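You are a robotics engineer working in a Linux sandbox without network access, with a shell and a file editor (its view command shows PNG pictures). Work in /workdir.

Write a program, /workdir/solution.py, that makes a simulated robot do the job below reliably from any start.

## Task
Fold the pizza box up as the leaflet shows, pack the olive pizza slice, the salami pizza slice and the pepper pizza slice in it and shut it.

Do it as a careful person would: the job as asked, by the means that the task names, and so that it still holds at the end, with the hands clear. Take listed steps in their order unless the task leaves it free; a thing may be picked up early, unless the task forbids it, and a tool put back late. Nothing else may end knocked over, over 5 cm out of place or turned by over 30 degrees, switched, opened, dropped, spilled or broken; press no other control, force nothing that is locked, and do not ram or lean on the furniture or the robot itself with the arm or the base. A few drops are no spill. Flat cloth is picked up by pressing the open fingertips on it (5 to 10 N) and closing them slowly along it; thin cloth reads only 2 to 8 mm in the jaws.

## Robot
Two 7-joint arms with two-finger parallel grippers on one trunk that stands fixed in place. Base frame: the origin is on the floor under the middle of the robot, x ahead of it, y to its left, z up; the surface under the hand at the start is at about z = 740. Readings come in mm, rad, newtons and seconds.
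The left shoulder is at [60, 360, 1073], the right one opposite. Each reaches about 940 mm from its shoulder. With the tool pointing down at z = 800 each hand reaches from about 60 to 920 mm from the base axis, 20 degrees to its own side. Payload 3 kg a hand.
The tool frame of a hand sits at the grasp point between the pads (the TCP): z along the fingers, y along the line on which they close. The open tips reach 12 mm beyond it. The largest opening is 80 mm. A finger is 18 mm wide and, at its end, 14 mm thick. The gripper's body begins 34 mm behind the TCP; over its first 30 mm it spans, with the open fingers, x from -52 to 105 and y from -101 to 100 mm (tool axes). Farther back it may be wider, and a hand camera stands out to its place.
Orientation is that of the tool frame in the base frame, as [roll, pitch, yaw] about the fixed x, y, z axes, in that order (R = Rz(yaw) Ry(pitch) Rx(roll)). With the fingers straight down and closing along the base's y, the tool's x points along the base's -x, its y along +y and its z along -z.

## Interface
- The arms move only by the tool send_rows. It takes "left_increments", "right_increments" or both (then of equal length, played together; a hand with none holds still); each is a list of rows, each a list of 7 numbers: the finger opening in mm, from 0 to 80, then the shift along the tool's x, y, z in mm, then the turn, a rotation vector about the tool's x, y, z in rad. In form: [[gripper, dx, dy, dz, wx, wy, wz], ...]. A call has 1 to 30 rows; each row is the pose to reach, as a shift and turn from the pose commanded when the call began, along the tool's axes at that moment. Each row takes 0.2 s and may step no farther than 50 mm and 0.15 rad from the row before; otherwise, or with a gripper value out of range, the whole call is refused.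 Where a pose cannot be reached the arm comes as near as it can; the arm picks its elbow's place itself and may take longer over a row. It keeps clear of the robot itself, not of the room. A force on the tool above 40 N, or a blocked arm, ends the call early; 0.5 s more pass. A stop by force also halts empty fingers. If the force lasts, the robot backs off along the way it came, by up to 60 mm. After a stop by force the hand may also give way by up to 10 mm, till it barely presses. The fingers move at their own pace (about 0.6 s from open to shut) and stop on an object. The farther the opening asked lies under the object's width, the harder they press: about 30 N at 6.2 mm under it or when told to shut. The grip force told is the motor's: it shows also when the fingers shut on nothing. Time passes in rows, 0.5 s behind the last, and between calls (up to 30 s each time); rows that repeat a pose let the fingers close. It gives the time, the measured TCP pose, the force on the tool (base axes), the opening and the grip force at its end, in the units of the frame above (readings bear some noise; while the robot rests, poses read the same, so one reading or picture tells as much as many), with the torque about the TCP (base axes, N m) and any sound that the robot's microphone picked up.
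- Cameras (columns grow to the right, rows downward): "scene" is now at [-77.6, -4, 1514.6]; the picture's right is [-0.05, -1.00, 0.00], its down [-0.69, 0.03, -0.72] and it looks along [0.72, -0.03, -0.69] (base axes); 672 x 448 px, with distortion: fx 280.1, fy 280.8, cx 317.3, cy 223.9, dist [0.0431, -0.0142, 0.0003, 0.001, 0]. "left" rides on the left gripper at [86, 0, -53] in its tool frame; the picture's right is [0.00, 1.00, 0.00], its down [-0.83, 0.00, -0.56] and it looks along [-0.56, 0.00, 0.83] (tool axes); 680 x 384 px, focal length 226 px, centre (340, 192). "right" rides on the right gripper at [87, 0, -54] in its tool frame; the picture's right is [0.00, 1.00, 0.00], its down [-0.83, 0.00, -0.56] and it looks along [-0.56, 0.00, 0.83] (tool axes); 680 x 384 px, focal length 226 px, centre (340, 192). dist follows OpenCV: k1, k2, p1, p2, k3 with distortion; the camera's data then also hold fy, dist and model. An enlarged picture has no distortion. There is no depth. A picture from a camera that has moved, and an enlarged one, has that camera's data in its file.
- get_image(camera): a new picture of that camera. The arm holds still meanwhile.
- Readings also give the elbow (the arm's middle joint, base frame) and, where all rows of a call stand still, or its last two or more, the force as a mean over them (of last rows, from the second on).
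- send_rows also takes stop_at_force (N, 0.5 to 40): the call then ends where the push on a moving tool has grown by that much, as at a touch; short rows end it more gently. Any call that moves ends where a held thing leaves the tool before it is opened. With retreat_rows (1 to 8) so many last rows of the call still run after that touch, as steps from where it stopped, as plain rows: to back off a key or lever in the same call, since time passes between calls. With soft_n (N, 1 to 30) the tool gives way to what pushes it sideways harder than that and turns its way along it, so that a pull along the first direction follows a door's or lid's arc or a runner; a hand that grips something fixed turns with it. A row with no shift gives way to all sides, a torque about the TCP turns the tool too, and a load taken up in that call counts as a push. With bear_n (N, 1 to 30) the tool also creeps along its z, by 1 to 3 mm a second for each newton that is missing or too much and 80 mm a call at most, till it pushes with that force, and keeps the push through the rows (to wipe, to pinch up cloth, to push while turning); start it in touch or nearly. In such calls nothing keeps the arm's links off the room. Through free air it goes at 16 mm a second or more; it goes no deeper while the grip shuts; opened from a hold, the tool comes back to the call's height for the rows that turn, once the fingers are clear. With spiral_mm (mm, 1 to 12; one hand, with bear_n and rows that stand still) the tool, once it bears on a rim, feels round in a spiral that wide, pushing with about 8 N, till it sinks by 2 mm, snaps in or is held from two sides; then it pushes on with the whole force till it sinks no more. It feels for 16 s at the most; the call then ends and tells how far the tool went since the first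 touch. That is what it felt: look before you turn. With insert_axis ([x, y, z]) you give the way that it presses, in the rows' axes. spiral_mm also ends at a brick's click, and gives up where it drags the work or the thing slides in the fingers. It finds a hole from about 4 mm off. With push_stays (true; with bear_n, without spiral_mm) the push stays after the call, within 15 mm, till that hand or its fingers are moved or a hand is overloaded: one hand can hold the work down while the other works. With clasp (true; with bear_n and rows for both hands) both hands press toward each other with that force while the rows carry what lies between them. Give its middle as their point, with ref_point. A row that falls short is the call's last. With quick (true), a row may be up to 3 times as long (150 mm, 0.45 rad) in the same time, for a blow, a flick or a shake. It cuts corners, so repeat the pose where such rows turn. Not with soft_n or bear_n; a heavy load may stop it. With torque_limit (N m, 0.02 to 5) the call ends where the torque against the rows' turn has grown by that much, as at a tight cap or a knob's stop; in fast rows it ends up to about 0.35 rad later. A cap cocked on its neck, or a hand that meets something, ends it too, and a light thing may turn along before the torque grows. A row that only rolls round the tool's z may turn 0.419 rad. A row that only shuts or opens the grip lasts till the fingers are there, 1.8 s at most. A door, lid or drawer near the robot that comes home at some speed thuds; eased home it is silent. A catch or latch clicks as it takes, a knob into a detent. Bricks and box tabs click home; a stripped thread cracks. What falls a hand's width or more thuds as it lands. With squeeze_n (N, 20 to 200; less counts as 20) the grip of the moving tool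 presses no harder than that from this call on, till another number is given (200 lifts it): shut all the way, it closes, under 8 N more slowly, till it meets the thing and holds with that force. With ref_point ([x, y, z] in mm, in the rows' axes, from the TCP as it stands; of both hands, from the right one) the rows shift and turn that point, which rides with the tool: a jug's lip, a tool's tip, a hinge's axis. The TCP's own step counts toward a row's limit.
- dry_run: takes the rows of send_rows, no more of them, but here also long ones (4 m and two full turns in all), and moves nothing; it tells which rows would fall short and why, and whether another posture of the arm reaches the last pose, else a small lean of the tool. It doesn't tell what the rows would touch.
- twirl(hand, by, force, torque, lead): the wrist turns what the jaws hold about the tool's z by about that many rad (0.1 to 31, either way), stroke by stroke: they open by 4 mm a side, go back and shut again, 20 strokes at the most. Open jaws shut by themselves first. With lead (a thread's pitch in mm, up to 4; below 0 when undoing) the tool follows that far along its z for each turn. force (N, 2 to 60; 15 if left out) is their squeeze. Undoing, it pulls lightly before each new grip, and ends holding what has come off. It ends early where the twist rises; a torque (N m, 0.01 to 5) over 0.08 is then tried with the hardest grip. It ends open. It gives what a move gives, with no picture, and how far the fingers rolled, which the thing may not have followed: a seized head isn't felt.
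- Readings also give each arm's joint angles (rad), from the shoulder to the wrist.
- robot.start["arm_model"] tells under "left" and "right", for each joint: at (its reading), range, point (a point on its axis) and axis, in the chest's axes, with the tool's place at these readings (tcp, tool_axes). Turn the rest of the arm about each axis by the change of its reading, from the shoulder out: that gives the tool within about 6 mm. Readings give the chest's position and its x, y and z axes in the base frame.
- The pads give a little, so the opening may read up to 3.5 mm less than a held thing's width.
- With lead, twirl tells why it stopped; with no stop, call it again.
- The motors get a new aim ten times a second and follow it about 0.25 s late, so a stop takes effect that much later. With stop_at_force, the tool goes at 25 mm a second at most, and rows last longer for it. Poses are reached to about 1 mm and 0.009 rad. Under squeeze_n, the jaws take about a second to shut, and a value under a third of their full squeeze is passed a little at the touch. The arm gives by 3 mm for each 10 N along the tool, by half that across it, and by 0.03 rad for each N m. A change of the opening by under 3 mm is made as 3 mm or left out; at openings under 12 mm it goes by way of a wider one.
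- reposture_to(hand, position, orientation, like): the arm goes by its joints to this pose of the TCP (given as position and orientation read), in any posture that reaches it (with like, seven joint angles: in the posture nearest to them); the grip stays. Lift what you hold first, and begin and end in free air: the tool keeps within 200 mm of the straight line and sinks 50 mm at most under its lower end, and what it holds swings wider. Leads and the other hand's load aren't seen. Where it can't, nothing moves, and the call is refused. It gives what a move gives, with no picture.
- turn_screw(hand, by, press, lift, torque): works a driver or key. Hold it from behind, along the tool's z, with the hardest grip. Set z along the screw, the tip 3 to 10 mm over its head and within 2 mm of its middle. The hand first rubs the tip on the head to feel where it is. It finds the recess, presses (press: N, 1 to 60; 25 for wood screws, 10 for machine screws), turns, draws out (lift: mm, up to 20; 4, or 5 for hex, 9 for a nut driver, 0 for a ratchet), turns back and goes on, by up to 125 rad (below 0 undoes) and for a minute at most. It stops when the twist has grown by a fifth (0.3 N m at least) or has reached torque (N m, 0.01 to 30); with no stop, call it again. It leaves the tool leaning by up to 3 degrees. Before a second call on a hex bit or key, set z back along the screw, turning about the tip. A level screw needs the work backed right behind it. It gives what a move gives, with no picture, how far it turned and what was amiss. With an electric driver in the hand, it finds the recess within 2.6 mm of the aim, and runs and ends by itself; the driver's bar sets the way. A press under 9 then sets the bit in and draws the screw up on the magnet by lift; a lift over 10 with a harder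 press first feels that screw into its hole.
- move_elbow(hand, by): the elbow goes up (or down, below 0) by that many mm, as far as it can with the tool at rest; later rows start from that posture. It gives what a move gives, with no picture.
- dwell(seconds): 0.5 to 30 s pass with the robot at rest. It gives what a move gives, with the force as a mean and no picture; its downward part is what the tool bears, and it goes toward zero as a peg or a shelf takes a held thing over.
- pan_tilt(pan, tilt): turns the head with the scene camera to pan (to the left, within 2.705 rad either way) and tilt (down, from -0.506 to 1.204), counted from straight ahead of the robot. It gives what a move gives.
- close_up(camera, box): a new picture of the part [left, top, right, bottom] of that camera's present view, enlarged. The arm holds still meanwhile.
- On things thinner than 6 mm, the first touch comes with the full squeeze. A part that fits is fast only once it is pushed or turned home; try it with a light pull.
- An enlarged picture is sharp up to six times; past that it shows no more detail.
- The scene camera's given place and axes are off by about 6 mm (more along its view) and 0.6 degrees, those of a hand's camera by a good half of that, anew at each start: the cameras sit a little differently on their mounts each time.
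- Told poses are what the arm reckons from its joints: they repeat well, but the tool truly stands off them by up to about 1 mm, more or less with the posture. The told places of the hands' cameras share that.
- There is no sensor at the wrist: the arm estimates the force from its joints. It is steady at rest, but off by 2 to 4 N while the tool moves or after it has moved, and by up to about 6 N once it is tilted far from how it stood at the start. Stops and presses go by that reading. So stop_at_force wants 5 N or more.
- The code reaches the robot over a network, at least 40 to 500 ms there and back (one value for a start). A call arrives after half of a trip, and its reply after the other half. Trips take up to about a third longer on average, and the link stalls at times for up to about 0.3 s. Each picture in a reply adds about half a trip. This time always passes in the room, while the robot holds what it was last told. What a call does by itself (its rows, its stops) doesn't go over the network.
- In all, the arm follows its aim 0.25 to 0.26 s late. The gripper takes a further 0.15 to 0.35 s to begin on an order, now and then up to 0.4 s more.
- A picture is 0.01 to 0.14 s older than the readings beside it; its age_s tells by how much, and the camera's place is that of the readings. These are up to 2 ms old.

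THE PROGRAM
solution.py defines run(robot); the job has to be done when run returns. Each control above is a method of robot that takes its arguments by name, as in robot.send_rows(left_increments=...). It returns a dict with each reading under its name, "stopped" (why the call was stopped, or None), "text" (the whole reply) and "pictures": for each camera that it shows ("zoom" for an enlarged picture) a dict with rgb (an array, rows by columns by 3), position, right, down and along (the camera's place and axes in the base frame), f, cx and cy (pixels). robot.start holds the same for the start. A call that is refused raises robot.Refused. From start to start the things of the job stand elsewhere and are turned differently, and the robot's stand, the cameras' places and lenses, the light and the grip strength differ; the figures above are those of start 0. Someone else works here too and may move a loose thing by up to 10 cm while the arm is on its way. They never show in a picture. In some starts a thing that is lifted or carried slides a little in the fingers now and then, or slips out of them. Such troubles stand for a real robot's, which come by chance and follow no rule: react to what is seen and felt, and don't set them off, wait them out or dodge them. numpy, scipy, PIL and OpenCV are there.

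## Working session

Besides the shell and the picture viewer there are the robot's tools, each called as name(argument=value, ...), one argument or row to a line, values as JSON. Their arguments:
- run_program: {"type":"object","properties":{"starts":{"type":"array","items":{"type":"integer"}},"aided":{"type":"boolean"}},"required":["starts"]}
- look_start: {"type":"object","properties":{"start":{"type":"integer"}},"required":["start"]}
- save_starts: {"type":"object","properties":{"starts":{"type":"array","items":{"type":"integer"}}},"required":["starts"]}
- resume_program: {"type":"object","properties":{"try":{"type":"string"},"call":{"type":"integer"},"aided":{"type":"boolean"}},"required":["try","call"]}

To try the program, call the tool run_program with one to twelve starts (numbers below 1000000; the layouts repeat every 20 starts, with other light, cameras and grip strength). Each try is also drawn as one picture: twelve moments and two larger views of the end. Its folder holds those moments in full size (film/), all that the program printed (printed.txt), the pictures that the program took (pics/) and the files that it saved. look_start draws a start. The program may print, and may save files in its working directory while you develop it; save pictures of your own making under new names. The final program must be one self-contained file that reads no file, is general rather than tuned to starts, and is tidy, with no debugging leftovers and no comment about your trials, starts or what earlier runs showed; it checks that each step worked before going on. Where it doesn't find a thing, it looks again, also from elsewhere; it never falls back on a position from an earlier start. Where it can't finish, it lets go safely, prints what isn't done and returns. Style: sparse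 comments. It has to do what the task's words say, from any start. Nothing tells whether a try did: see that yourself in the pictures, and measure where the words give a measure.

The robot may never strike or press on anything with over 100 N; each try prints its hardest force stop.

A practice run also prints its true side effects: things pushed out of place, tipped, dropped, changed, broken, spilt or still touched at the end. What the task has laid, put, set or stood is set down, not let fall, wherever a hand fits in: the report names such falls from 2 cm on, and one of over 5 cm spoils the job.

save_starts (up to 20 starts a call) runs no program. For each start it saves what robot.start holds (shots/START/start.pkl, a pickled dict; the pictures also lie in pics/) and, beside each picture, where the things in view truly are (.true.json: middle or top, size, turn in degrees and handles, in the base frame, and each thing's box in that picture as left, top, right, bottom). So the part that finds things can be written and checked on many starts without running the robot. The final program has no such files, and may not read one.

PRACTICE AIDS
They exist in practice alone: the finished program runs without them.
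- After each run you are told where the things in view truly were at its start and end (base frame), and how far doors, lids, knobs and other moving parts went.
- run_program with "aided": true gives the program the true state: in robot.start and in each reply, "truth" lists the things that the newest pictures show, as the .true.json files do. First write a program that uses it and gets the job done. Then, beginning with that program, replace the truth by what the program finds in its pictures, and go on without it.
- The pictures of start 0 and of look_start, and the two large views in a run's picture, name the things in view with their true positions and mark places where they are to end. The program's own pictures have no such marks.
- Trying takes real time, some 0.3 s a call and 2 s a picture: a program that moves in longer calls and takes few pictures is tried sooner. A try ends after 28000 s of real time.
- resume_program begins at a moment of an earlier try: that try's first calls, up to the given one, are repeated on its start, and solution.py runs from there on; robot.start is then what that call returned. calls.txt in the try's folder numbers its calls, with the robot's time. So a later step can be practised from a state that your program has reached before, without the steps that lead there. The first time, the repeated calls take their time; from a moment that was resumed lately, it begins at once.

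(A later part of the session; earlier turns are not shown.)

View /workdir/runs/089_start28505/film.png

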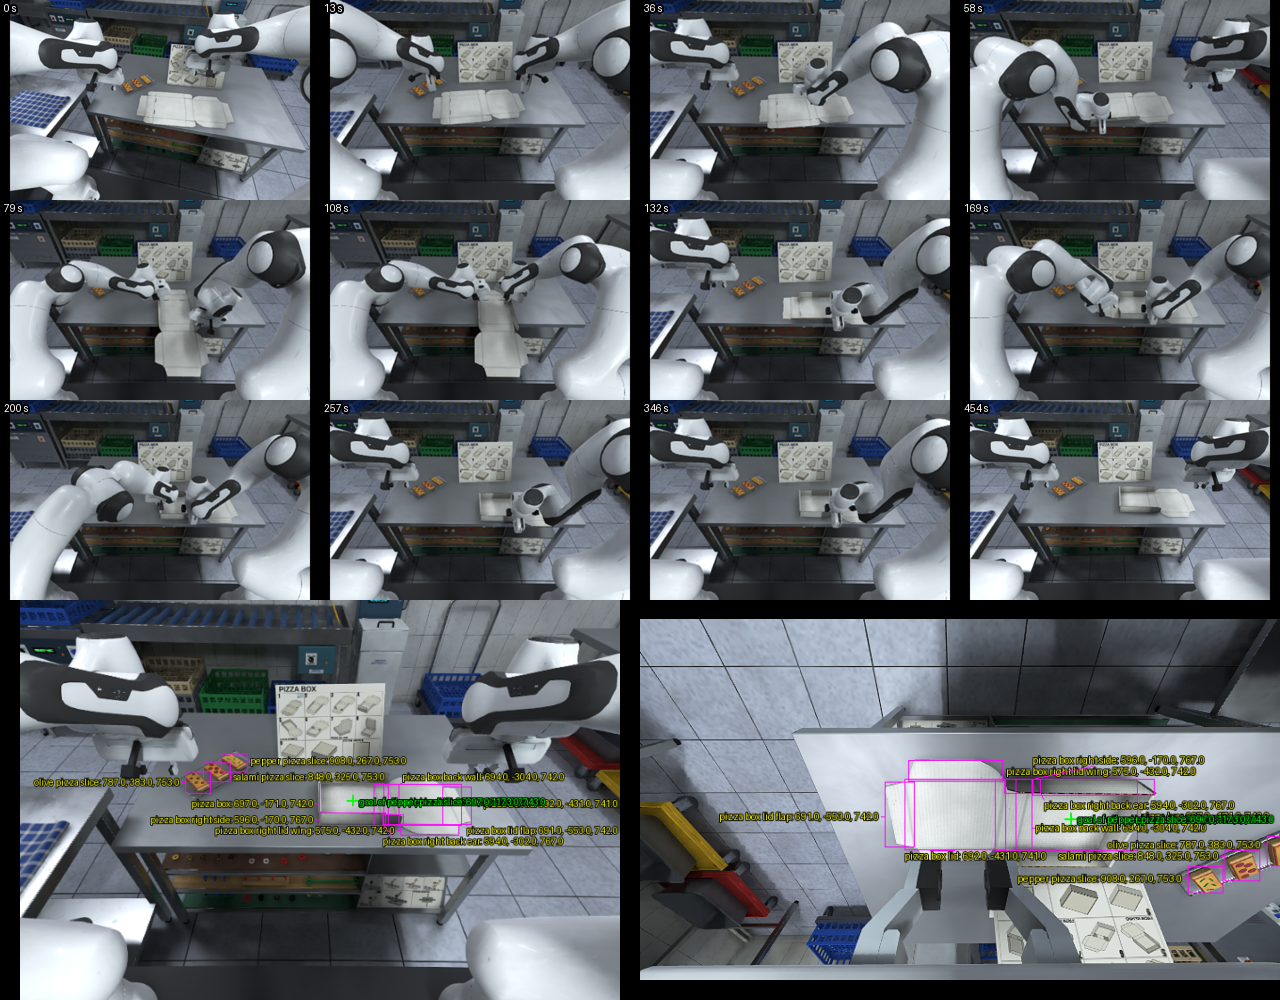

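View /workdir/runs/089_start30707/film.png

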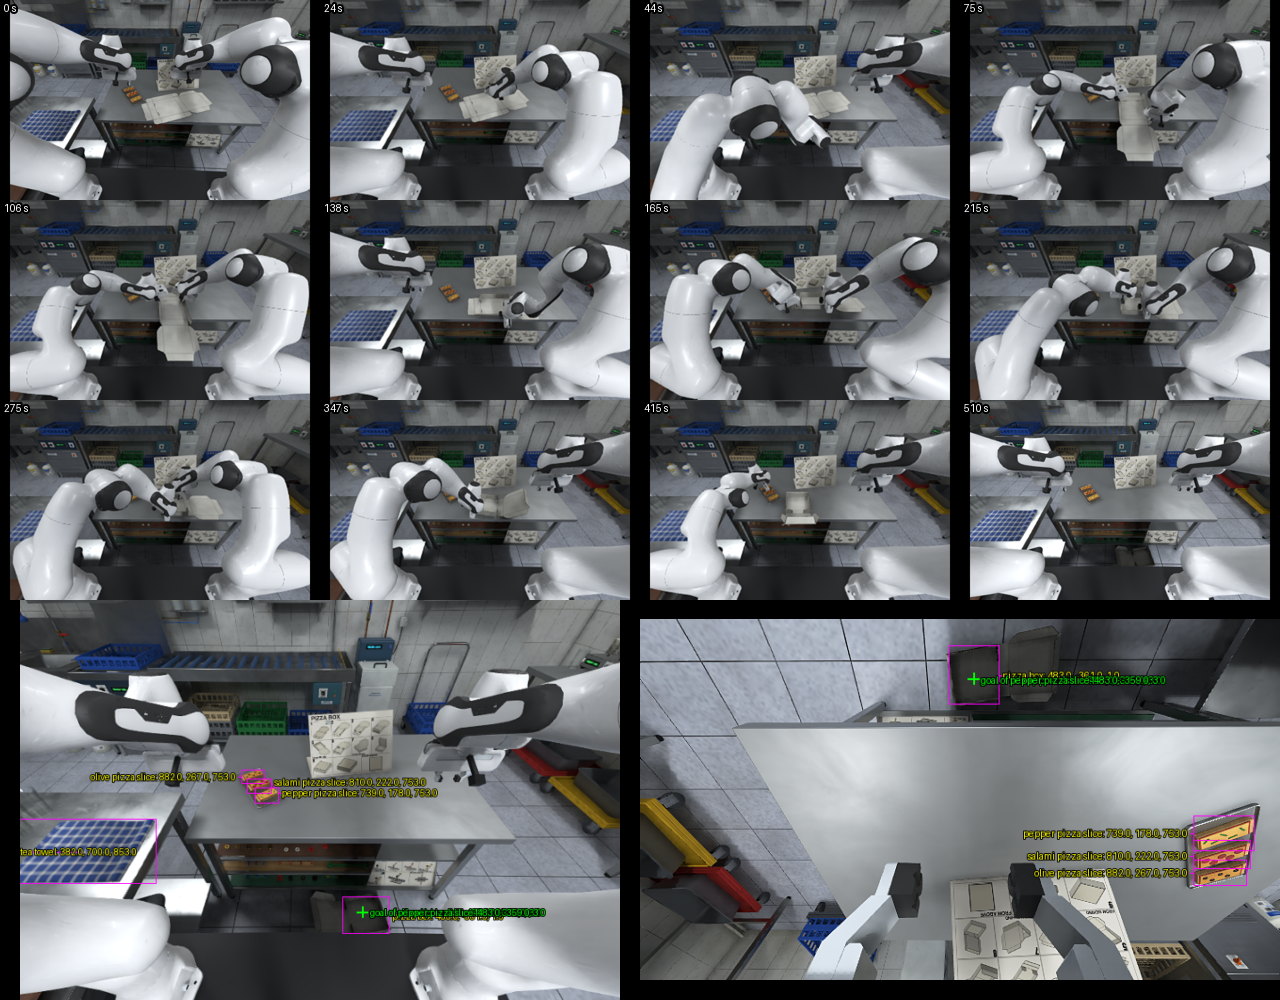

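```bash
cd /workdir && cat src/d_job.py
```

```text
# ---------------------------------------------------------------- the job

NEAR, FAR = ('side', -1), ('side', 1)
SPOTS = (0, -60, 0), (40, 30, 90), (-40, 30, 90)
HIGH, LOW = 84, 62  # TCP heights at which a slice is carried over the wall and inside the box
FRONTS = [{'front': a, 'top': b, 'inner': c, ('ear', -1, 1): d, ('ear', 1, 1): d} for a, b, c, d in (
    (35, 0, 0, 81), (50, 52, 20, 82), (50, 48, 52, 82), (90, 80, 100, 90), (89.5, 88.5, 91, 90))]
LIDS = [{'back': a, 'lid': b, ('wing', -1): c, ('wing', 1): c} for a, b, c in (
    (0, 0, 0), (14, 5, 0), (27, 13, 0), (27, 13, 52), (48, 42, 52), (88, 66, 88), (90, 78, 88), (90, 89, 88))]


def springback(fold):
    """Where a fresh crease comes to rest after that fold."""
    return float(np.interp(fold, (0, 43, 70, 92, 108, 120, 144, 162, 172), (0, 19, 34, 46, 53, 62, 78, 88, 96)))


def between(*stations):
    return [a + k * (b - a) for a, b in zip(vec(*stations), stations[1:]) for k in arc(0, 1, 5 / max(*abs(b - a), 5))]


def distance(a, b):
    return np.linalg.norm([k * (a[name] - b[name]) for name, k in zip(POSE, (1, 1, 3))])


def jaws(gap, rows=3):
    return [(None, None, gap)] * rows


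class Workplace:
    """What is known of the box, and the ways to look at it and to hold it."""

    def __init__(self, robot):
        self.robot, self.arms = robot, Arms(robot)
        self.mounts = {camera: np.zeros(6) for camera in ('scene', *HANDS)}
        self.state = {'x': 690, 'y': -90, 'yaw': 0, **dict.fromkeys(NAMES[1:], 0.)}
        self.fixed, self.laid, self.handle = set(), {}, 75
        self.wide = self.edge = self.tray_side = self.holder = self.taken_from = None

    def view(self, camera, around=None):
        """A new picture; with `around`, a close-up from the head that takes in those points."""
        if around is None:
            picture = self.robot.get_image(camera=camera)['pictures'][camera]
        else:
            uv = np.clip(self.wide.project(around), 0, vec(*self.wide.light.shape[::-1]))
            box = [int(v) for v in (*uv.min(0), *uv.max(0))]
            picture = self.robot.close_up(camera=camera, box=box)['pictures']['zoom']
        return View(picture, self.mounts[camera], self.arms.capsules(camera))

    def close_up(self, margin=25):
        corners = np.vstack([PANELS[name][1] @ R.T + t for name, (R, t) in stand(self.state).items()])
        return self.view('scene', np.vstack([corners + margin * d for d in (EX, -EX, EY, -EY)]))

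    def look(self, doubts=None, cameras=(), shapes=({},)):
        """Measures where the box is and how its panels stand, starting from each of the shapes it may have.

        Returns how far the box is from where it was.
        """
        def fit(state, expected):
            for name in sorted(doubt, key=NAMES.index):
                if doubt[name] >= 3:
                    state = search_angle(views, {**state, name: expected[name]}, name, 2.5 * doubt[name])
            return refine(views, state, state, {'x': 5, 'y': 5, 'yaw': 2, **doubt})

        def rivals(guess, wide):
            starts = [guess]
            for panels in (TRAY, NAMES):
                rough = [guess, search_pose(views[0], guess, 126, 30, 6, panels)] if wide else [guess]
                for start in (search_pose(views[0], state, 12, 4, 2, panels) for state in rough):
                    if all(distance(start, other) > 3.5 for other in starts):
                        starts.append(start)
            return [fit(start, guess) for start in starts]

        doubt = {**dict.fromkeys(NAMES[1:], 1.5), 'back': 3, **(doubts or {})}
        doubt = {name: doubt[name] for name in doubt if name not in self.fixed}
        before = self.state
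        for again in (False, True):
            views = [self.close_up(130 if again else 25), *map(self.view, HANDS if again else cameras)]
            fits = [state for shape in shapes for state in rivals(before | shape, again or not self.holder)]
            best = max(fits, key=partial(merit, views))
            best = max(best, fit(search_pose(views[0], best, 12, 4, 2), best), key=partial(merit, views))
            self.share, count = agreement(views, best)
            if self.share > (.58 if again else .68) and count > 40:
                self.state = best
                return distance(best, before)
        raise Failed('the box is not seen as it should be')

    def approach(self, move, doubts=None, cameras=()):
        """Makes a move that aims at the box, and again if the box has shifted meanwhile."""
        for _ in range(4):
            move()
            if self.look(doubts, cameras) < 10:
                return
        raise Failed('the box does not stay in place')

    def fix(self, angles):
        self.state.update(angles)
        self.fixed |= set(angles)

    def point(self, *p):
        R, t = stand(self.state)['base']
        return R @ p + t

    def local(self, points):
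        R, t = stand(self.state)['base']
        return (points - t) @ R

    def way(self, *d):
        return rot(EZ, self.state['yaw']) @ d

    def at(self, point, R, gap=None, tip=(0, 0, 0), panel='base', angles=None):
        """The waypoint that puts the tool's point `tip` on a point of a panel, given as on the flat blank."""
        Q, t = stand({**self.state, **(angles or {})})[panel]
        return Q @ (point - R @ tip) + t, Q @ R, gap

    def astride(self, name, along, camera):
        """Waypoints with the fingers over a panel's free edge, by crease angle, opening and distance from the crease."""
        p, d = CREASES[name]
        return lambda angle, gap, r, lift=0, angles=None: self.at(
            p + along + r * d + lift * EZ, frame(-d, camera), gap, panel=name, angles={name: angle, **(angles or {})})

    def wall(self, hand):
        return self.astride(NEAR, self.handle * EY, EY) if hand == 'left' else self.astride(NEAR, -70 * EY, -EY)

    def pinch(self, hand, waypoint):
        self.arms.move(hand, [waypoint] * 2 + jaws(0), step=12)
        if not 1.2 < self.arms.gap(hand) < 7:
            raise Failed('the card is not between the fingers')

    def hold(self, hand, angle=None):
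        """Takes the near side wall with that hand and stands it at the angle."""
        def wall(*station):
            return self.wall(hand)(*station)

        def reach():
            self.handle = 75 if np.linalg.norm(self.point(-102, 75, 333) - SHOULDER['left']) < 785 else -40
            turning = self.state['yaw'] < -45 and self.arms.aim[hand][1][0, 0] < 0
            self.arms.move(hand, [(wall(90, 40, 200)[0], frame(-EZ, EY), 40)] * int(turning)
                           + [wall(max(self.state[NEAR], 65), 40, 130)])

        if self.holder != hand or self.arms.gap(hand) < 1.2:
            self.let_go()
            self.approach(reach, {NEAR: 4})
            self.arms.move(hand, [wall(self.state[NEAR], 40, 80)])
            self.pinch(hand, wall(self.state[NEAR], 40, 39))
            self.holder, self.wall_rest = hand, self.state[NEAR]
        if angle:
            self.arms.move(hand, [wall(a, 0, 39) for a in arc(self.state[NEAR], angle)], step=15)
            self.state[NEAR] = angle

    def let_go(self):
        hand, self.holder = self.holder, None
        if hand:
            wall, angle = self.wall(hand), self.wall_rest
            self.arms.move(hand, [wall(a, 0, 39) for a in arc(self.state[NEAR], angle)] + jaws(36)
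                           + [wall(angle, 36, 75), wall(max(angle, 70), 36, 150)], step=20)
            self.state[NEAR] = angle
            self.arms.park(hand)

    def place(self, *stations, hands=('left',)):
        """Slides the held box by way of stations (x, y, yaw)."""
        R, t = stand(self.state)['base']
        held = {h: ((self.arms.aim[h][0] - t) @ R, R.T @ self.arms.aim[h][1]) for h in hands}
        paths = {hand: [] for hand in hands}
        for station in stations:
            start = vec(*map(self.state.get, POSE))
            for k in arc(0, 1, 8 / max(abs(station[2] - start[2]), 8)):
                self.state.update(zip(POSE, start + k * (station - start)))
                for hand, (p, Q) in held.items():
                    paths[hand].append(self.at(p + EZ, Q))
        if self.state['back'] < 5:
            self.state.update(back=2 * sin(self.state['yaw']), lid=0)
        self.arms.go(**{h: paths[h] + [self.at(*held[h])] for h in hands}, step=20, turn=4.5)

    def bring(self, x, y, yaw):
        """Has the box stand at that place, moved there by the left hand."""
        for _ in range(3):
            s = self.state
            if np.hypot(s['x'] - x, s['y'] - y) < 12 and abs(s['yaw'] - yaw) < 4:
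                return
            self.hold('left')
            s = self.state
            room = min(s['y'], self.tray_side - 250)
            cramped = abs(s['yaw'] - yaw) > 30 and s['y'] > room + 10
            self.place(*[(min(s['x'], x + 40), room, s['yaw'])] * int(cramped), (x, y, yaw))
            self.look()
        raise Failed('the box does not follow the hand')


class Job(Workplace):

    def survey(self):
        """Finds the flat blank and the table's edge, and the cameras' mount errors with them."""
        for pan in (0, -.15, .15, 0):
            self.robot.pan_tilt(pan=pan, tilt=.78)
            self.arms.park(*HANDS)
            for mount in self.mounts.values():
                mount[:] = 0
            self.wide = self.view('scene')
            self.state = search_pose(self.wide, {**self.state, 'x': 690, 'y': -90, 'yaw': 0}, 208, 42, 8)
            views = [self.close_up()]
            middle = self.point(0, -90, 220)
            for dx, dy, camera in ((-60, 260, (-.3, 1, 0)), (-110, 170, (-1, 0, 0))):
                self.arms.go(**{hand: [(middle + (dx, k * dy, 0), frame(-EZ, vec(*camera) * (1, k, 1)), 80)]
                                for hand, k in zip(HANDS, (1, -1))})
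                views += map(self.view, HANDS)
            self.arms.park(*HANDS)
            loose = {'x': 20, 'y': 20, 'yaw': 5}
            guesses = [search_pose(view, self.state, 33, 5, 3) for view in views]
            guesses = [refine([view], guess, guess, loose) for view, guess in zip(views, guesses)]
            state = {**self.state, **{k: np.median([guess[k] for guess in guesses[1:]]) for k in POSE}}
            self.mounts['scene'][:3] = vec(*[state[k] - guesses[0][k] for k in 'xy'], 0) @ views[0].told
            mounts = [(self.mounts['scene'], (6, 6, 9, .6, .6, .6))]
            mounts += [(self.mounts[hand], (3, 3, 5, .4, .4, .4)) for hand in HANDS]
            self.state = refine(views, state, state, loose, mounts, (10, 8, 6, 4, 3, 2, 2, 2))
            if min(agreement([view], self.state)[0] for view in views) > .7:
                strip = self.view('scene', vec(*[(x, y, TABLE) for x in (420, 620) for y in (-420, 260)]))
                self.edge = table_edge(views[1:] + [strip] * 2, self.state)
                found = self.slices()
                if found:
                    self.tray_side = min(p[1] - 68 * abs(sin(p[3])) - 57 * abs(cos(p[3])) for p in found.values())
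                    return self.arms.park('left')
        raise Failed('the flat blank and the slices are not found')

    def drag_to_edge(self):
        """Draws the blank with the fingertips until its near side juts out over the table's edge."""
        lean, tip, gain = rot(EY, -20) @ DOWN, (9, 0, 12), 1.6
        for _ in range(10):
            before = self.point(-101.5, 75, 0)
            shift = vec(self.edge + 11, np.clip(before[1], -90, 40), TABLE) - before
            if -9 < shift[0] < 30 and abs(shift[1]) < 40:
                return
            stroke = gain * shift * min(1, 150 / np.linalg.norm(gain * shift))
            spot = vec(0, -80, 0) - stroke @ rot(EZ, self.state['yaw']) / 4
            self.arms.go(right=[self.at(spot + 90 * EZ, lean, 80, tip)])
            if self.look() > 12:
                continue
            self.arms.go(right=[self.at(spot + 14 * EZ, lean, 80, tip)])
            p, R, _ = self.at(spot - EZ, lean, 80, tip)
            self.arms.go(right=[(p, R, 80)] * 2, step=5)
            self.arms.go(right=[(p + stroke, R, 80)] * 3, step=12)
            self.arms.go(right=[self.arms.lifted('right', 20), self.arms.lifted('right', 130)], step=20)
            self.state['x'] += .55 * stroke[0]
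            self.state['y'] += .55 * stroke[1]
            self.look()
            gain = np.clip(.95 * (stroke @ stroke) / max((self.point(-101.5, 75, 0) - before) @ stroke, 1), 1, 2.5)
        raise Failed('the blank does not come to the edge')

    def fold(self, hand, over, name, start, top, r, stay=None):
        """Bends the pinched panel to `top` and leads it back to where it rests, or to `stay`."""
        stay = stay or springback(top)
        self.arms.move(hand, [over(a, 0, r) for a in [*arc(start, top, 6), top, *arc(top, stay, 6)]], step=25)
        self.state[name] = stay

    def fold_near_side(self):
        wall = self.wall('left')
        for _ in range(4):
            if self.state[NEAR] > 45:
                return
            self.drag_to_edge()
            self.arms.park('right')
            self.arms.go(left=[wall(90, 70, 200), wall(60, 70, 130)])
            if self.look() < 8:
                self.arms.go(left=[wall(30, 70, 80)])
                self.pinch('left', wall(30, 70, 35))
                self.holder, self.wall_rest = 'left', springback(123)
                self.fold('left', wall, NEAR, 30, 123, 40, stay=70)
                self.look({NEAR: 4})
        raise Failed('the near side does not fold')

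    def lid_out(self):
        self.bring(min(self.edge + 100, 630), -170, -90)

    def lengthwise(self):
        self.bring(min(self.edge + 130, 660), min(self.tray_side - 265, -170), 0)

    def for_packing(self):
        self.bring(max(self.edge + 124, 655), min(self.tray_side - 125, -45), -90)
        self.let_go()

    def fold_far_side(self):
        """Pinched by its back ear, which juts out; then pressed over so that it stays nearly upright."""
        self.hold('left', 70)
        self.lid_out()
        if self.state[FAR] < 45:
            over = self.astride(FAR, -135 * EY, -EY)
            self.arms.go(right=[over(60, 70, 200), over(30, 70, 100)])
            self.pinch('right', over(30, 70, 40))
            self.fold('right', over, FAR, 30, 124, 40)
            self.arms.go(right=jaws(40) + [over(62, 40, 100)])
            self.arms.go(right=[self.arms.lifted('right', 60)])
            self.look({FAR: 8, ('ear', 1, -1): 6})

        def press(a):
            d, n = vec(cos(a), 0, sin(a)), vec(sin(a), 0, -cos(a))
            k = ramp(a, 85, 110)
            p = vec(101.5, 50, HALF) + (1 - k) * (50 * d + (4, 0, -11)) + k * 42 * d + HALF * n
            return self.at(p, frame(-EZ, -EY), 80, (0, 54, 12))

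        for top in (171, 174, 177):
            start = self.state[FAR] - 17
            p, R, _ = press(start)
            self.arms.go(right=[(p + 70 * EZ, R, 80), (p, R, 80)], step=25)
            self.arms.go(right=[press(a) for a in arc(start, top)], step=8)
< truncated lines 307-524 >
...for s in (-1, 1)) < 40:
            raise Failed('a wing does not stay up')

    def slices(self):
        """Where the slices lie, as the head sees them; the left hand looks for any that it misses."""
        def level(y):
            return vec(self.edge + 230, y, TABLE + 11, 0, 0, 0)

        found = {}
        for y in (300, -100):
            corners = level(y)[:3] + vec(*product((-250, 250), (-280, 280), (-11,)))
            found |= find_slices(self.view('scene', corners), level(y), 280)
        for y in (-100, 150, 400):
            if len(found) < len(KINDS):
                self.arms.go(left=[(vec(self.edge + 150, y, 980), DOWN, None)])
                found = find_slices(self.view('left'), level(y), 280) | found
        return found

    def grip_lightly(self):
        """Closes on a slice a little further each time, until it pushes back with a couple of newtons."""
        for gap in (46, 44.5, 43):
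            forces = []
            for opening in (52, gap, gap, gap):
                self.arms.go(left=jaws(opening, 1))
                forces.append(self.arms.reading['left_finger_force'])
            if np.mean(forces[2:]) > 1.3:
                return
        raise Failed('the slice is not between the fingers')

    def ground(self, slices, points):
        """How high the hand has to stay at these points, for the table, the box's walls and those slices."""
        x, y, _ = self.local(points).T
        wall = (abs(np.maximum(abs(x), abs(y + 2.5)) - 106) < 6.5) & ((y > 0) | (abs(x) > 40))
        heights = np.where(wall, 55, 7)
        for pose in slices:
            on = (abs((points - pose[:3]) @ rot(EZ, pose[3]))[:, :2] < SLICE[:2] + 2).all(1)
            heights = np.maximum(heights, 19 * on)
        return TABLE + heights

    def plan(self, kind, found, *offsets):
        return grasp_plan(found[kind], partial(self.ground, [found[k] for k in found if k != kind]), *offsets)

    def hover(self, kind, found):
        """Brings the open hand over a slice, aiming anew by its camera until the slice is where it was expected."""
        heights = [110, 45]
        for _ in range(8):
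            plan = self.plan(kind, found) or self.plan(kind, found, (20, 30, 38))
            if not plan:
                break
            if not heights:
                return plan
            before = found[kind]
            self.swing(plan[0] - heights[0] * food_frame(*before[3:])[:, 2], plan[1], OPENING)
            view = self.view('left')
            seen = find_slices(view, before * (1, 1, 1, 0, 0, 0), 170) | find_slices(view, before, 170)
            if kind in seen:
                found[kind] = pose = seen[kind]
                turned = np.cross(*(food_frame(*at[3:])[:, 0] for at in (before, pose)))
                miss = np.linalg.norm((pose - before)[:3]) + 50 * np.linalg.norm(turned)
                heights = [110, 45] if miss > 25 else heights[-1:] if miss > 7 else heights[1:]
                heights = [110] * len(heights) if abs(pose[4]) > 12 else heights
            elif heights[0] < 110:
                heights = [110]
            else:
                break
        raise Failed(f'the {kind} slice is not where it can be taken')

    def take(self, kind, found):
        """Grips a slice lightly across its width and lifts it; one that is almost out of reach is first drawn nearer."""
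        for _ in range(3):
            p, lean = self.hover(kind, found)
            R = food_frame(*lean)
            self.laid.pop(kind, None)
            self.arms.go(left=[(p, R, OPENING)] * 2, step=12)
            self.grip_lightly()
            if self.plan(kind, found) or abs(self.local(p)[:2]).max() < 160:
                self.taken_from = p, lean
                return self.hoist(p[2] - TABLE + 15, LOW if self.inside(found[kind]) else HIGH + abs(found[kind][4]))
            shift = 60 * R[:, 1] * (1, 1, 0) * np.sign(R[:, 1] @ (SHOULDER['left'] - p))
            self.arms.go(left=[(p + shift + EZ, R, None)] + jaws(OPENING) + [(p + shift + 110 * EZ, R, None)], step=12)
            found[kind][:3] += shift
        raise Failed(f'the {kind} slice does not come within reach')

    def hoist(self, *heights):
        self.arms.go(left=[(vec(*self.arms.aim['left'][0][:2], TABLE + z), None, None) for z in heights], step=15)

    def swing(self, p, lean, gap=None, **options):
        """Takes the left hand there with its camera passing on the left, as the wrist can turn."""
        start, R, _ = self.arms.aim['left']
        camera = (np.degrees(np.arctan2(R[1, 0], R[0, 0])) + 50) % 360 - 50
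        far = np.linalg.norm(p - start) > 100
        halfway = (start + p) / 2 + far * unit(SHOULDER['left'] - p) * (30, 30, 0)
        halfway[2] = max(start[2], p[2])
        path = [(halfway, food_frame((camera + lean[0]) / 2), gap)] * int(far or abs(camera - lean[0]) > 60)
        self.arms.go(left=path + [(p, food_frame(*lean), gap)], **options)

    def spot(self, x, y, turn):
        return vec(*self.point(x, y, 11), (self.state['yaw'] + turn - 45) % 180 + 45, 0, 0)

    def slide(self):
        """How far the held slice has slid along the fingers, by its end as the hand's camera sees it."""
        view, (p, R) = self.view('left'), self.arms.pose('left')
        across, along = (food_colours(view, points @ R.T + p, 1.25)[2]
                         for points in (grid(range(13), range(-22, 23), 0), grid(range(12, 90), range(-18, 19), 14)))
        end = 12 + np.argmin(np.append(along.mean(1) > .3, False))
        self.probe(f'width{across.any(0).mean():.2f} {end - 52}')
        if across.any(0).mean() < .72 or end < 24:
            self.taken_from = None
            raise Failed('a slice has slipped out of the fingers')
        return np.clip(end - 52, -22, 22) * R[:, 0]

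    def set_down(self, p):
        self.arms.go(left=[(p + height * EZ, None, None) for height in (40, 9, 6, 4, 2.5, 1, 0, 0)], step=8)
        self.taken_from = None
        self.arms.go(left=jaws(55) + [(p + 30 * EZ, None, 55)], step=8)

    def lay(self, place):
        """Carries the held slice end first over the wall, goes on so low that it cannot fall far and sets it down."""
        def carry(*station):
            pose = self.spot(*station)
            self.swing(vec(*pose[:2], self.arms.aim['left'][0][2]), pose[3:], step=30, turn=6)

        def enter():
            if self.local(self.arms.aim['left'][0])[0] < -130:
                carry(-165, 25, 0)
            p, R, _ = self.arms.aim['left']
            self.arms.go(left=[(self.point(x, 25, z), frame(-EZ, R[:, 0]), None)
                               for x, z in ((-38, p[2] - TABLE), (-24, LOW))], step=30, turn=6)
            self.slide()
            carry(*place)

        for _ in range(3):
            enter()
            shift, slide = self.look(cameras=['left']), self.slide()
            if shift < 10:
                self.set_down(vec(*(self.spot(*place)[:3] - slide)[:2], TABLE + 21))
                return self.hoist(150)
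            self.hoist(HIGH)
        raise Failed('the box does not stay in place')

    def inside(self, pose):
        return (abs(self.local(slice_corners(pose)) + (0, 2, 0)) < (102, 102, 48)).all()

    def pack(self):
        """One slice goes across the back of the box, the other two side by side in front of it.

        One that has fallen into the box is taken up again and laid, if the fingers have room.
        """
        def spots(kind):
            return [p for p in SPOTS if not any(overlap(self.spot(*p), found[k], 5) for k in packed if k != kind)]

        for _ in range(7):
            self.arms.park('left')
            self.look()
            self.for_packing()
            found = {kind: self.spot(*place) for kind, place in self.laid.items()} | self.slices()
            packed = [kind for kind in found if self.inside(found[kind])]
            loose = [kind for kind in KINDS if kind in found and
                     (kind not in packed or kind not in self.laid and self.plan(kind, found, (0, 10, 20, 30)))]
            if not loose:
                if len(packed) < len(KINDS):
                    raise Failed('a slice is not found')
                return
            kind = loose[0] if spots(loose[0]) else max(packed, key=lambda k: len(spots(k)))
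            free = spots(kind)
            if not free:
                raise Failed('there is no room in the box')
            self.take(kind, found)
            self.lay(free[0])
            self.laid[kind] = free[0]
        raise Failed('the slices do not stay in the box')

    def lower_lid(self):
        """The fingertips squeeze both wings in and carry the lid over by them till they are between the sides."""
        def squeeze(s, back, lid, ahead=0, x=94.5, n=24, tilt=58, gap=0):
            p = self.at(vec(s * x, -157.5 - 160, HALF + n), DOWN, panel='lid', angles={'back': back, 'lid': lid})[0]
            R = frame(vec(-s * sin(tilt), 0, -cos(tilt)), -EY)
            R = rot(EZ, self.state['yaw']) @ rot(EX, -.3 * (back + lid - 20)) @ R
            return p + self.way(0, ahead, 0) - R @ (9, s * (14 + gap / 2), 12), R, gap

        def both(*stations, **options):
            self.arms.go(**{hand: [squeeze(s, *at) for at in stations] for hand, s in zip(HANDS, (-1, 1))}, **options)

        if self.state['back'] > 80 and min(self.state['wing', s] for s in (-1, 1)) > 80:
            return
        self.for_packing()
        self.approach(lambda: both((self.state['back'], self.state['lid'], 0, 160, 100, 10, 30)), {'lid': 3})
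        rest = self.state['back'], self.state['lid'], 0
        both((*rest, 140, 14, 10, 30))
        both(*[(*rest, x, n, 10, 30) for x, n in ((122, 14), (112, 19), (103, 23), (94.5, 24))], step=5)
        both(rest, step=10, turn=3.5)
        rising = (40, 22, 0), (50, 30, 0), (60, 37, 0), (70, 40, 0), (80, 42, 0), (88, 43, 3)
        both(*[at for at in rising if at[0] > rest[0]] or rising[-1:], step=8)
        both((90, 45, 15), (90, 51, 22), (90, 58, 25), (90, 66, 26), step=6)
        self.arms.go(**{hand: [(self.arms.aim[hand][0] + self.way(s * dx, 0, dz), None, 0) for dx, dz in ((18, 0), (50, 70))]
                        for hand, s in zip(HANDS, (-1, 1))}, step=8)
        self.arms.park(*HANDS)
        self.state['x'], self.state['y'], _ = self.point(0, 30, 0)
        self.look({'lid': 4, ('wing', 1): 3, ('wing', -1): 3}, shapes=LIDS[3:6])
        if self.state['back'] < 80 or min(self.state['wing', s] for s in (-1, 1)) < 80:
            raise Failed('the wings are not between the sides')

    def tuck_flap(self):
        """For a flap that has landed on the front wall: one finger presses the lid while the other draws the flap in."""
        def straddle(depth, gap):
            return self.at(vec(50, -295.5, depth), rot(EX, -17) @ frame(EZ, EX), gap, (0, gap / 2, 12), 'lid')

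        self.arms.go(right=[straddle(-70, 80), straddle(-15, 80)])
        self.arms.go(right=[straddle(*at) for at in [(2, 80)] * 2 + [(2, 62)] * 4 + [(9, 62)] * 2], step=4)
        self.probe('tuck', ['scene', 'left'])
        self.arms.go(right=[straddle(*at) for at in [(9, 80)] * 3 + [(-70, 80)]], step=15)

    def shut(self):
        """One fingertip presses the lid home, where the wings' spring holds it."""
        def press(angle):
            return self.at(vec(0, -106.5 + 180 * cos(angle), 54 + 180 * sin(angle)), DOWN, 0, (0, 14, 12))

        for beyond in (.5, 1.5, 2.5):
            start = 186 - self.state['back'] - self.state['lid']
            self.approach(lambda: self.arms.go(right=[press(start + 20)]), {'lid': 4}, ['right'])
            self.arms.go(right=[press(start)])
            path = [press(a) for a in [*arc(start, -beyond, 2), -beyond]]
            self.arms.go(right=path, step=6, stop_at_force=14, may_stop=True)
            self.probe('home', ['scene', 'left'])
            self.arms.go(right=[self.arms.lifted('right', 150)])
            self.arms.park('right')
            self.look({'lid': 3}, shapes=LIDS[5:])
            if self.state['back'] > 86 and self.state['back'] + self.state['lid'] > 177:
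                return
            if self.state['lid'] < 82:
                self.tuck_flap()
        raise Failed('the lid does not stay down')

    def clear(self):
        """Lets go of whatever is held and takes both hands away."""
        if self.taken_from and self.arms.gap('left') < 50:
            p, lean = self.taken_from
            self.hoist(160)
            self.swing(vec(*p[:2], TABLE + 160), lean, step=30, turn=6)
            self.set_down(p)
        self.taken_from = None
        for hand in HANDS:
            if hand != self.holder and self.arms.aim[hand][0][2] < 1000:
                opened = jaws(min(self.arms.gap(hand) + 22, 80))
                self.arms.move(hand, opened + [self.arms.drawn_back(hand, 70)], step=12, may_stop=True)
                self.arms.move(hand, [self.arms.lifted(hand, 100)], may_stop=True)
                self.arms.park(hand)
        self.let_go()


# What each step does, the angles that are in doubt after it has failed, and the shapes that the box may then have.
STEPS = (
    ('find the blank', Job.survey, None, None),
    ('fold the near side up', Job.fold_near_side, {NEAR: 30}, [{}]),
    ('fold the far side up', Job.fold_far_side, {FAR: 30}, [{}]),
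    ('fold the front ears in', Job.fold_front_ears, {('ear', 1, 1): 35, ('ear', -1, 1): 35}, [{}]),
    ('raise the front wall', Job.raise_front, {'front': 16}, [{}]),
    ('roll and lock the inner wall', Job.roll_front, {'front': 5, 'inner': 8}, FRONTS),
    ('fold the back ears in', Job.fold_back_ears, {('ear', 1, -1): 35, ('ear', -1, -1): 35}, [{}]),
    ('raise the back wall and lid', Job.raise_lid, {'lid': 3, 'flap': 25}, LIDS[:3]),
    ('fold the flap', Job.fold_flap, {'lid': 3, 'flap': 20}, [{}]),
    ('fold the wings', Job.fold_wings, {('wing', 1): 22, ('wing', -1): 22}, [{}]),
    ('pack the slices', Job.pack, {}, [{}]),
    ('lead the wings in', Job.lower_lid, {'back': 5, 'lid': 5, ('wing', 1): 6, ('wing', -1): 6}, LIDS[3:6]),
    ('shut the lid', Job.shut, {'lid': 3}, LIDS[5:]),
)


def attempt(job, step, doubts, shapes):
    """Does a step; after a failure the hands go clear, the box is measured afresh and the step is tried again."""
    for again in range(6):
        try:
            if again:
                job.clear()
                if shapes:
                    job.look({NEAR: 5, **doubts}, HANDS, shapes)
            return step(job)
        except (Failed, job.robot.Refused) as error:
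            print(f'{step.__name__}: {error}')
    raise Failed


def run(robot):
    job = Job(robot)
    for i, (_, *step) in enumerate(STEPS):
        try:
            attempt(job, *step)
        except Failed:
            print('Not done:', ', '.join(words for words, *_ in STEPS[i:]))
            with suppress(Failed, robot.Refused):
                job.clear()
            return
    print('The box is folded, packed and shut.')
```

```bash
cd /workdir && sed -n 300,530p src/d_job.py
```

```text
        for top in (171, 174, 177):
            start = self.state[FAR] - 17
            p, R, _ = press(start)
            self.arms.go(right=[(p + 70 * EZ, R, 80), (p, R, 80)], step=25)
            self.arms.go(right=[press(a) for a in arc(start, top)], step=8)
            self.robot.dwell(seconds=3)
            self.arms.go(right=[press(a) for a in arc(top, 70)], step=8)
            self.arms.go(right=[self.arms.lifted('right', 100)])
            self.state[FAR] = 80
            self.look({FAR: 6, ('ear', 1, -1): 6, ('ear', 1, 1): 6})
            if self.state[FAR] > 75:
                return
        raise Failed('the far side does not stay up')

    def fold_ear(self, hand, s, e, camera):
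        """Pinches an ear from above and bends it into the box; the longer it is held over, the less it springs back."""
        ear, side = ('ear', s, e), ('side', s)
        rest, R = self.state[side], frame(-s * EX, camera * e * EY)
        top, hold, stay = (146, 1, 78) if e > 0 else (151, 8, 87)

        def over(lean, angle, gap, height=44):
            return self.at(vec(s * (101.5 + height), e * 145.5, HALF), R, gap, panel=ear, angles={ear: angle, side: lean})

        for _ in range(3):
            start, lean = self.state[ear], max(rest, 85)
            if start > 64:
                return
            self.arms.move(hand, [over(lean, start, 40, 110), over(rest, start, 40, 80)])
            self.pinch(hand, over(rest, start, 40))
            self.arms.move(hand, [over(lean, a, 0) for a in [start, *arc(start, top)]])
            self.robot.dwell(seconds=hold)
            self.arms.move(hand, [over(lean, a, 0) for a in arc(top, stay)]
                           + [over(rest, stay, 0)] + jaws(30) + [over(rest, stay, 30, 130)])
            self.state[ear] = stay
            self.look({ear: 8, side: 3}, [hand])
        raise Failed('an ear does not stay in')

    def fold_front_ears(self):
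        if self.state['ear', 1, 1] < 64:
            self.hold('left')
            self.lid_out()
            self.fold_ear('right', 1, 1, -1)
            self.arms.park('right')
        self.lengthwise()
        self.hold('right', 88)
        self.fold_ear('left', -1, 1, -1)

    def raise_front(self):
        """The right hand tips the box so that a left finger gets under the front, which it then lifts."""
        def shovel(angle):
            lean = rot(EX, -min(35, 90 - angle))
            edge = vec(-55 + 50 * ramp(angle, 25, 60), 106.5 + 107.5 * cos(angle), HALF + 107.5 * sin(angle))
            return self.at(edge + lean @ (0, HALF, -15), lean @ DOWN, 80, (0, 40, 12))

        for _ in range(3):
            if self.state['front'] > 22:
                return
            self.hold('right', 88)
            held = self.arms.aim['right'][0]
            tipped = [(held + self.way(203 - 203 * cos(a), 0, 203 * sin(a)), None, 0) for a in arc(0, 18, 3)]
            p, R, _ = shovel(13)
            self.arms.go(left=[(p + self.way(0, 40, 110), R, 80), (p + self.way(0, 40, 60), R, 80)])
            self.arms.go(right=tipped)
            self.arms.go(left=[(p + self.way(0, 40, 0), R, 80), (p, R, 80)], step=12)
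            self.arms.go(right=tipped[::-1] + [(held, None, 0)])
            self.arms.go(left=[shovel(a) for a in [*arc(13, 88, 5), *arc(88, 30, 10)]])
            self.arms.go(left=[self.arms.lifted('left', 0), (self.arms.aim['left'][0] + self.way(0, 45, 0), None, 80),
                               self.at(vec(-10, 230, 150), DOWN, 70)], step=20)
            self.state['front'] = 37
            self.look({'front': 16, 'top': 3, ('ear', 1, 1): 5, ('ear', -1, 1): 5, FAR: 3}, ['left'])
        raise Failed('the front wall does not come up')

    def roll_front(self):
        """One finger rolls the inner wall over the ears while the other backs the front wall."""
        def push(angle):
            return self.at(vec(0, 108 + 100 * cos(angle), HALF + 100 * sin(angle)), DOWN, 70, (0, -49, 12))

        def roll(angle, out=0., gap=70, back=None):
            top, r = min(.85 * angle, 84), 43 if angle < 90 else 29
            p = vec(0, 106.5 + out, 52.5) + rot(EX, top) @ (0, 0, 7) + rot(EX, angle) @ (0, HALF, r)
            gap = gap if back is None else back - p[1]
            return self.at(p, DOWN, gap, (0, -gap / 2 - 14 * (angle < 90), 12))

        def shove(angle, lift=0):
            p = vec(0, 106.5, HALF) + rot(EX, angle) @ (0, 43, -HALF)
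            return self.at(p + (0, lift, 2 * lift), rot(EX, -35) @ DOWN, 38, (0, 19, 12))

        self.hold('right', 88)
        if self.state['top'] < 25:
            p, R, _ = self.at(vec(0, 230, 38), DOWN, 70, (0, -49, 12))
            self.arms.go(left=[(p + 70 * EZ, R, 70), (p, R, 70)], step=25)
            self.arms.go(left=[push(a) for a in arc(25, 90)] + [roll(a) for a in arc(0, 98)], step=10)
            # Easing off lets an ear that was swept inwards spring back against the front wall.
            self.arms.go(left=[roll(a, 4) for a in (90, 82, 76, 76, *arc(76, 125, 5))]
                         + [roll(125, 3.5, gap) for gap in (62, 54, 46, 40)], step=5)
        elif self.state['front'] < 80:
            self.arms.go(left=[shove(40, 50), shove(40, 8)])
            self.arms.go(left=[shove(a) for a in arc(40, 88)] + [roll(125, 3, back=109.5)], step=5, turn=4)
            self.probe('shove')
        if self.state['front'] < 80:
            self.arms.go(left=[roll(a, 3 - 3 * ramp(a, 130, 155), back=109.5) for a in arc(125, 156, 5)], step=5)
            self.probe('156')
        else:
            self.arms.go(left=[self.at(vec(0, 99, z), DOWN, 29) for z in (140, 80)])
        self.lock_front()

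    def lock_front(self):
        """Squeezes the two walls together; rocking the hand lifts the tabs to their slots and then pushes them in."""
        def squeeze(width, z, lean, gap=None):
            p = vec(0, 108.5 - width + 18 * sin(max(lean, 0)), z)
            return self.at(p, rot(EX, lean) @ DOWN, width if gap is None else gap, (0, -width / 2, 12))

        def rock(*leans):
            self.arms.go(left=[squeeze(10 + 18 * abs(sin(a)), 15 - .25 * a, a, 0) for a in leans], turn=1.5, squeeze_n=200)

        self.arms.go(left=[squeeze(*at) for at in ((29, 22, 6), (31, 9, 11), (27, 10.5, 8), (23, 12, 5), (19, 13.5, 1))],
                     step=3, turn=2)
        for _ in range(4):
            rock(-7, -7, -7, -7, -7, 0, 0, 0, 0)
            self.probe('rock')
            closed = self.arms.gap('left') < 10.2
            rock(12, 12, 12)
            self.probe('shear')
            if closed:
                break
        self.arms.go(left=jaws(36) + [self.at(vec(0, 100, 85), DOWN, 36)], step=15)
        self.probe('open')
        self.look({'front': 4, 'inner': 4, FAR: 3}, ['left'], FRONTS[1:4])
        if self.state['front'] < 80:
            raise Failed('the inner wall springs back')
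        self.arms.go(left=jaws(0) + [self.at(vec(0, 101, 55), DOWN, 0, (0, 0, 12))], step=5)
        self.arms.go(left=jaws(0, 18), bear_n=30, may_stop=True)
        self.probe('press')
        self.arms.go(left=[self.arms.lifted('left', 25), self.at(vec(-40, 170, 150), DOWN, 40)], step=25)
        if self.arms.clicks < 2:
            raise Failed('the tabs do not click home')
        self.fix({**FRONTS[-1], NEAR: 89.3, FAR: 89.8})
        self.wall_rest = 89

    def fold_back_ears(self):
        """An ear that does not rest square would block the back wall, so it is also squeezed against its side."""
        self.lengthwise()
        self.hold('left', 90)
        for s in (-1, 1):
            self.fold_ear('right', s, -1, s)
        for s in (1, -1):
            def tuck(y, gap, clear=1.5, z=20):
                return self.at(vec(s * (103 + clear - gap / 2), y, z), frame(-EZ, -EY), gap, (0, 0, 12))

            ear = 'ear', s, -1
            for _ in range(4):
                if self.state[ear] > 84:
                    break
                self.arms.go(right=[tuck(-135, 42, 4, 110), tuck(-135, 42, 4, 65)])
                self.arms.go(right=[tuck(-135, 42, 4), tuck(-120, 42, 3), tuck(-90, 41), tuck(-84, 37), tuck(-78, 33),
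                                    tuck(-74, 29, 1), tuck(-70, 25, .5), tuck(-68, 21, 0), *[tuck(-68, 17, 0)] * 3], step=8)
                self.probe('tuck')
                self.arms.go(right=[tuck(-74, 29), tuck(-84, 37), tuck(-90, 42, 3), tuck(-125, 42, 4),
                                    tuck(-125, 42, 4, 130)], step=12)
                self.state[ear] = 87
                self.look({ear: 6}, ['right'])
            else:
                raise Failed('a back ear does not rest square')
        self.arms.park('right')

    def raise_lid(self):
        """Lifts back wall and lid by the flap and bends all three creases, so that they give when the lid is shut."""
        over = self.astride('flap', 0 * EX, -EX)

        def lift(*stations):
            self.arms.go(right=[over(flap, 0, 30, angles={'back': back, 'lid': lid})
                                for back, lid, flap in between(*stations)], step=25)

        self.hold('left', 90)
        self.bring(self.edge + 140, -110, -32)
        self.arms.go(right=[over(50, 70, 200), over(15, 70, 100)])
        self.pinch('right', over(15, 70, 30))
        lift((self.state['back'], self.state['lid'], 15), (40, 5, 15), (70, 12, 10), (92, 23, 0))
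        self.probe('up', ['scene', 'left'])
        lift((92, 23, 0), (70, 27, 8), (48, 42, 15))
        self.probe('up', ['scene', 'left'])
        lift((48, 42, 15), (30, 15, 15))
        self.state.update(back=30, lid=15)
        self.fix({('ear', -1, -1): 89.5, ('ear', 1, -1): 90})
        self.place((self.state['x'], self.state['y'], -12), hands=HANDS)
        self.fold('right', over, 'flap', 15, 120, 30)
        self.arms.go(right=jaws(50) + [over(62, 50, 80), over(30, 48, 110, -10)])
        self.look({'back': 5, 'lid': 4, 'flap': 8}, ['right'])

    def fold_flap(self):
        """Lays the flap flat on the lid between the jaws, so that it rests just past square."""
        over = self.astride('flap', 0 * EX, -EX)

        def crimp(*steps):
            return [over(0, gap, r, upper - gap / 2) for r, gap, upper in steps]

        for hold in (2.5, 2.5, 6, 6):
            if self.state['flap'] > 97.5:
                self.arms.park('right')
                return
            self.arms.go(right=crimp((75, 48, 22), (45, 48, 22)), step=15)
            self.arms.go(right=crimp((30, 48, 22), (6, 48, 22), (-1, 46, 22), (-6, 37, 21), (-8, 25, 19), (-9, 17, 15),
                                     (-10, 12, 10), *[(-10, 0, 2)] * 3), step=6)
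            self.robot.dwell(seconds=hold)
            self.arms.go(right=crimp((-10, 20, 18), (-6, 30, 27), (2, 36, 28), (14, 40, 26), (90, 48, 30)), step=10)
            self.state['flap'] = 99
            self.look({'back': 4, 'lid': 3, 'flap': 14}, ['right'])
        raise Failed('the flap does not stay folded')

    def fold_wings(self):
        """Each hand pinches a wing; one holds the box while the other folds."""
        self.for_packing()
        overs = {hand: self.astride(('wing', s), -18 * EY, -EY) for hand, s in zip(HANDS, (-1, 1))}
        self.approach(lambda: self.arms.go(**{h: [over(50, 70, 150), over(20, 70, 100)] for h, over in overs.items()}))
        self.arms.go(**{hand: [over(20, 70, 32)] * 2 + jaws(0) for hand, over in overs.items()}, step=12)
        if not all(1.2 < self.arms.gap(hand) < 7 for hand in HANDS):
            raise Failed('a wing is not between the fingers')
        for hand, s in (('right', 1), ('left', -1)):
            self.fold(hand, overs[hand], ('wing', s), 20, 108, 32)
        self.arms.go(**{hand: jaws(42) + [over(56, 42, 110)] for hand, over in overs.items()})
        self.arms.park('right', 'left')
        self.look({('wing', 1): 8, ('wing', -1): 8, 'lid': 3})
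        if min(self.state['wing', s] for s in (-1, 1)) < 40:
            raise Failed('a wing does not stay up')

    def slices(self):
        """Where the slices lie, as the head sees them; the left hand looks for any that it misses."""
        def level(y):
            return vec(self.edge + 230, y, TABLE + 11, 0, 0, 0)
```

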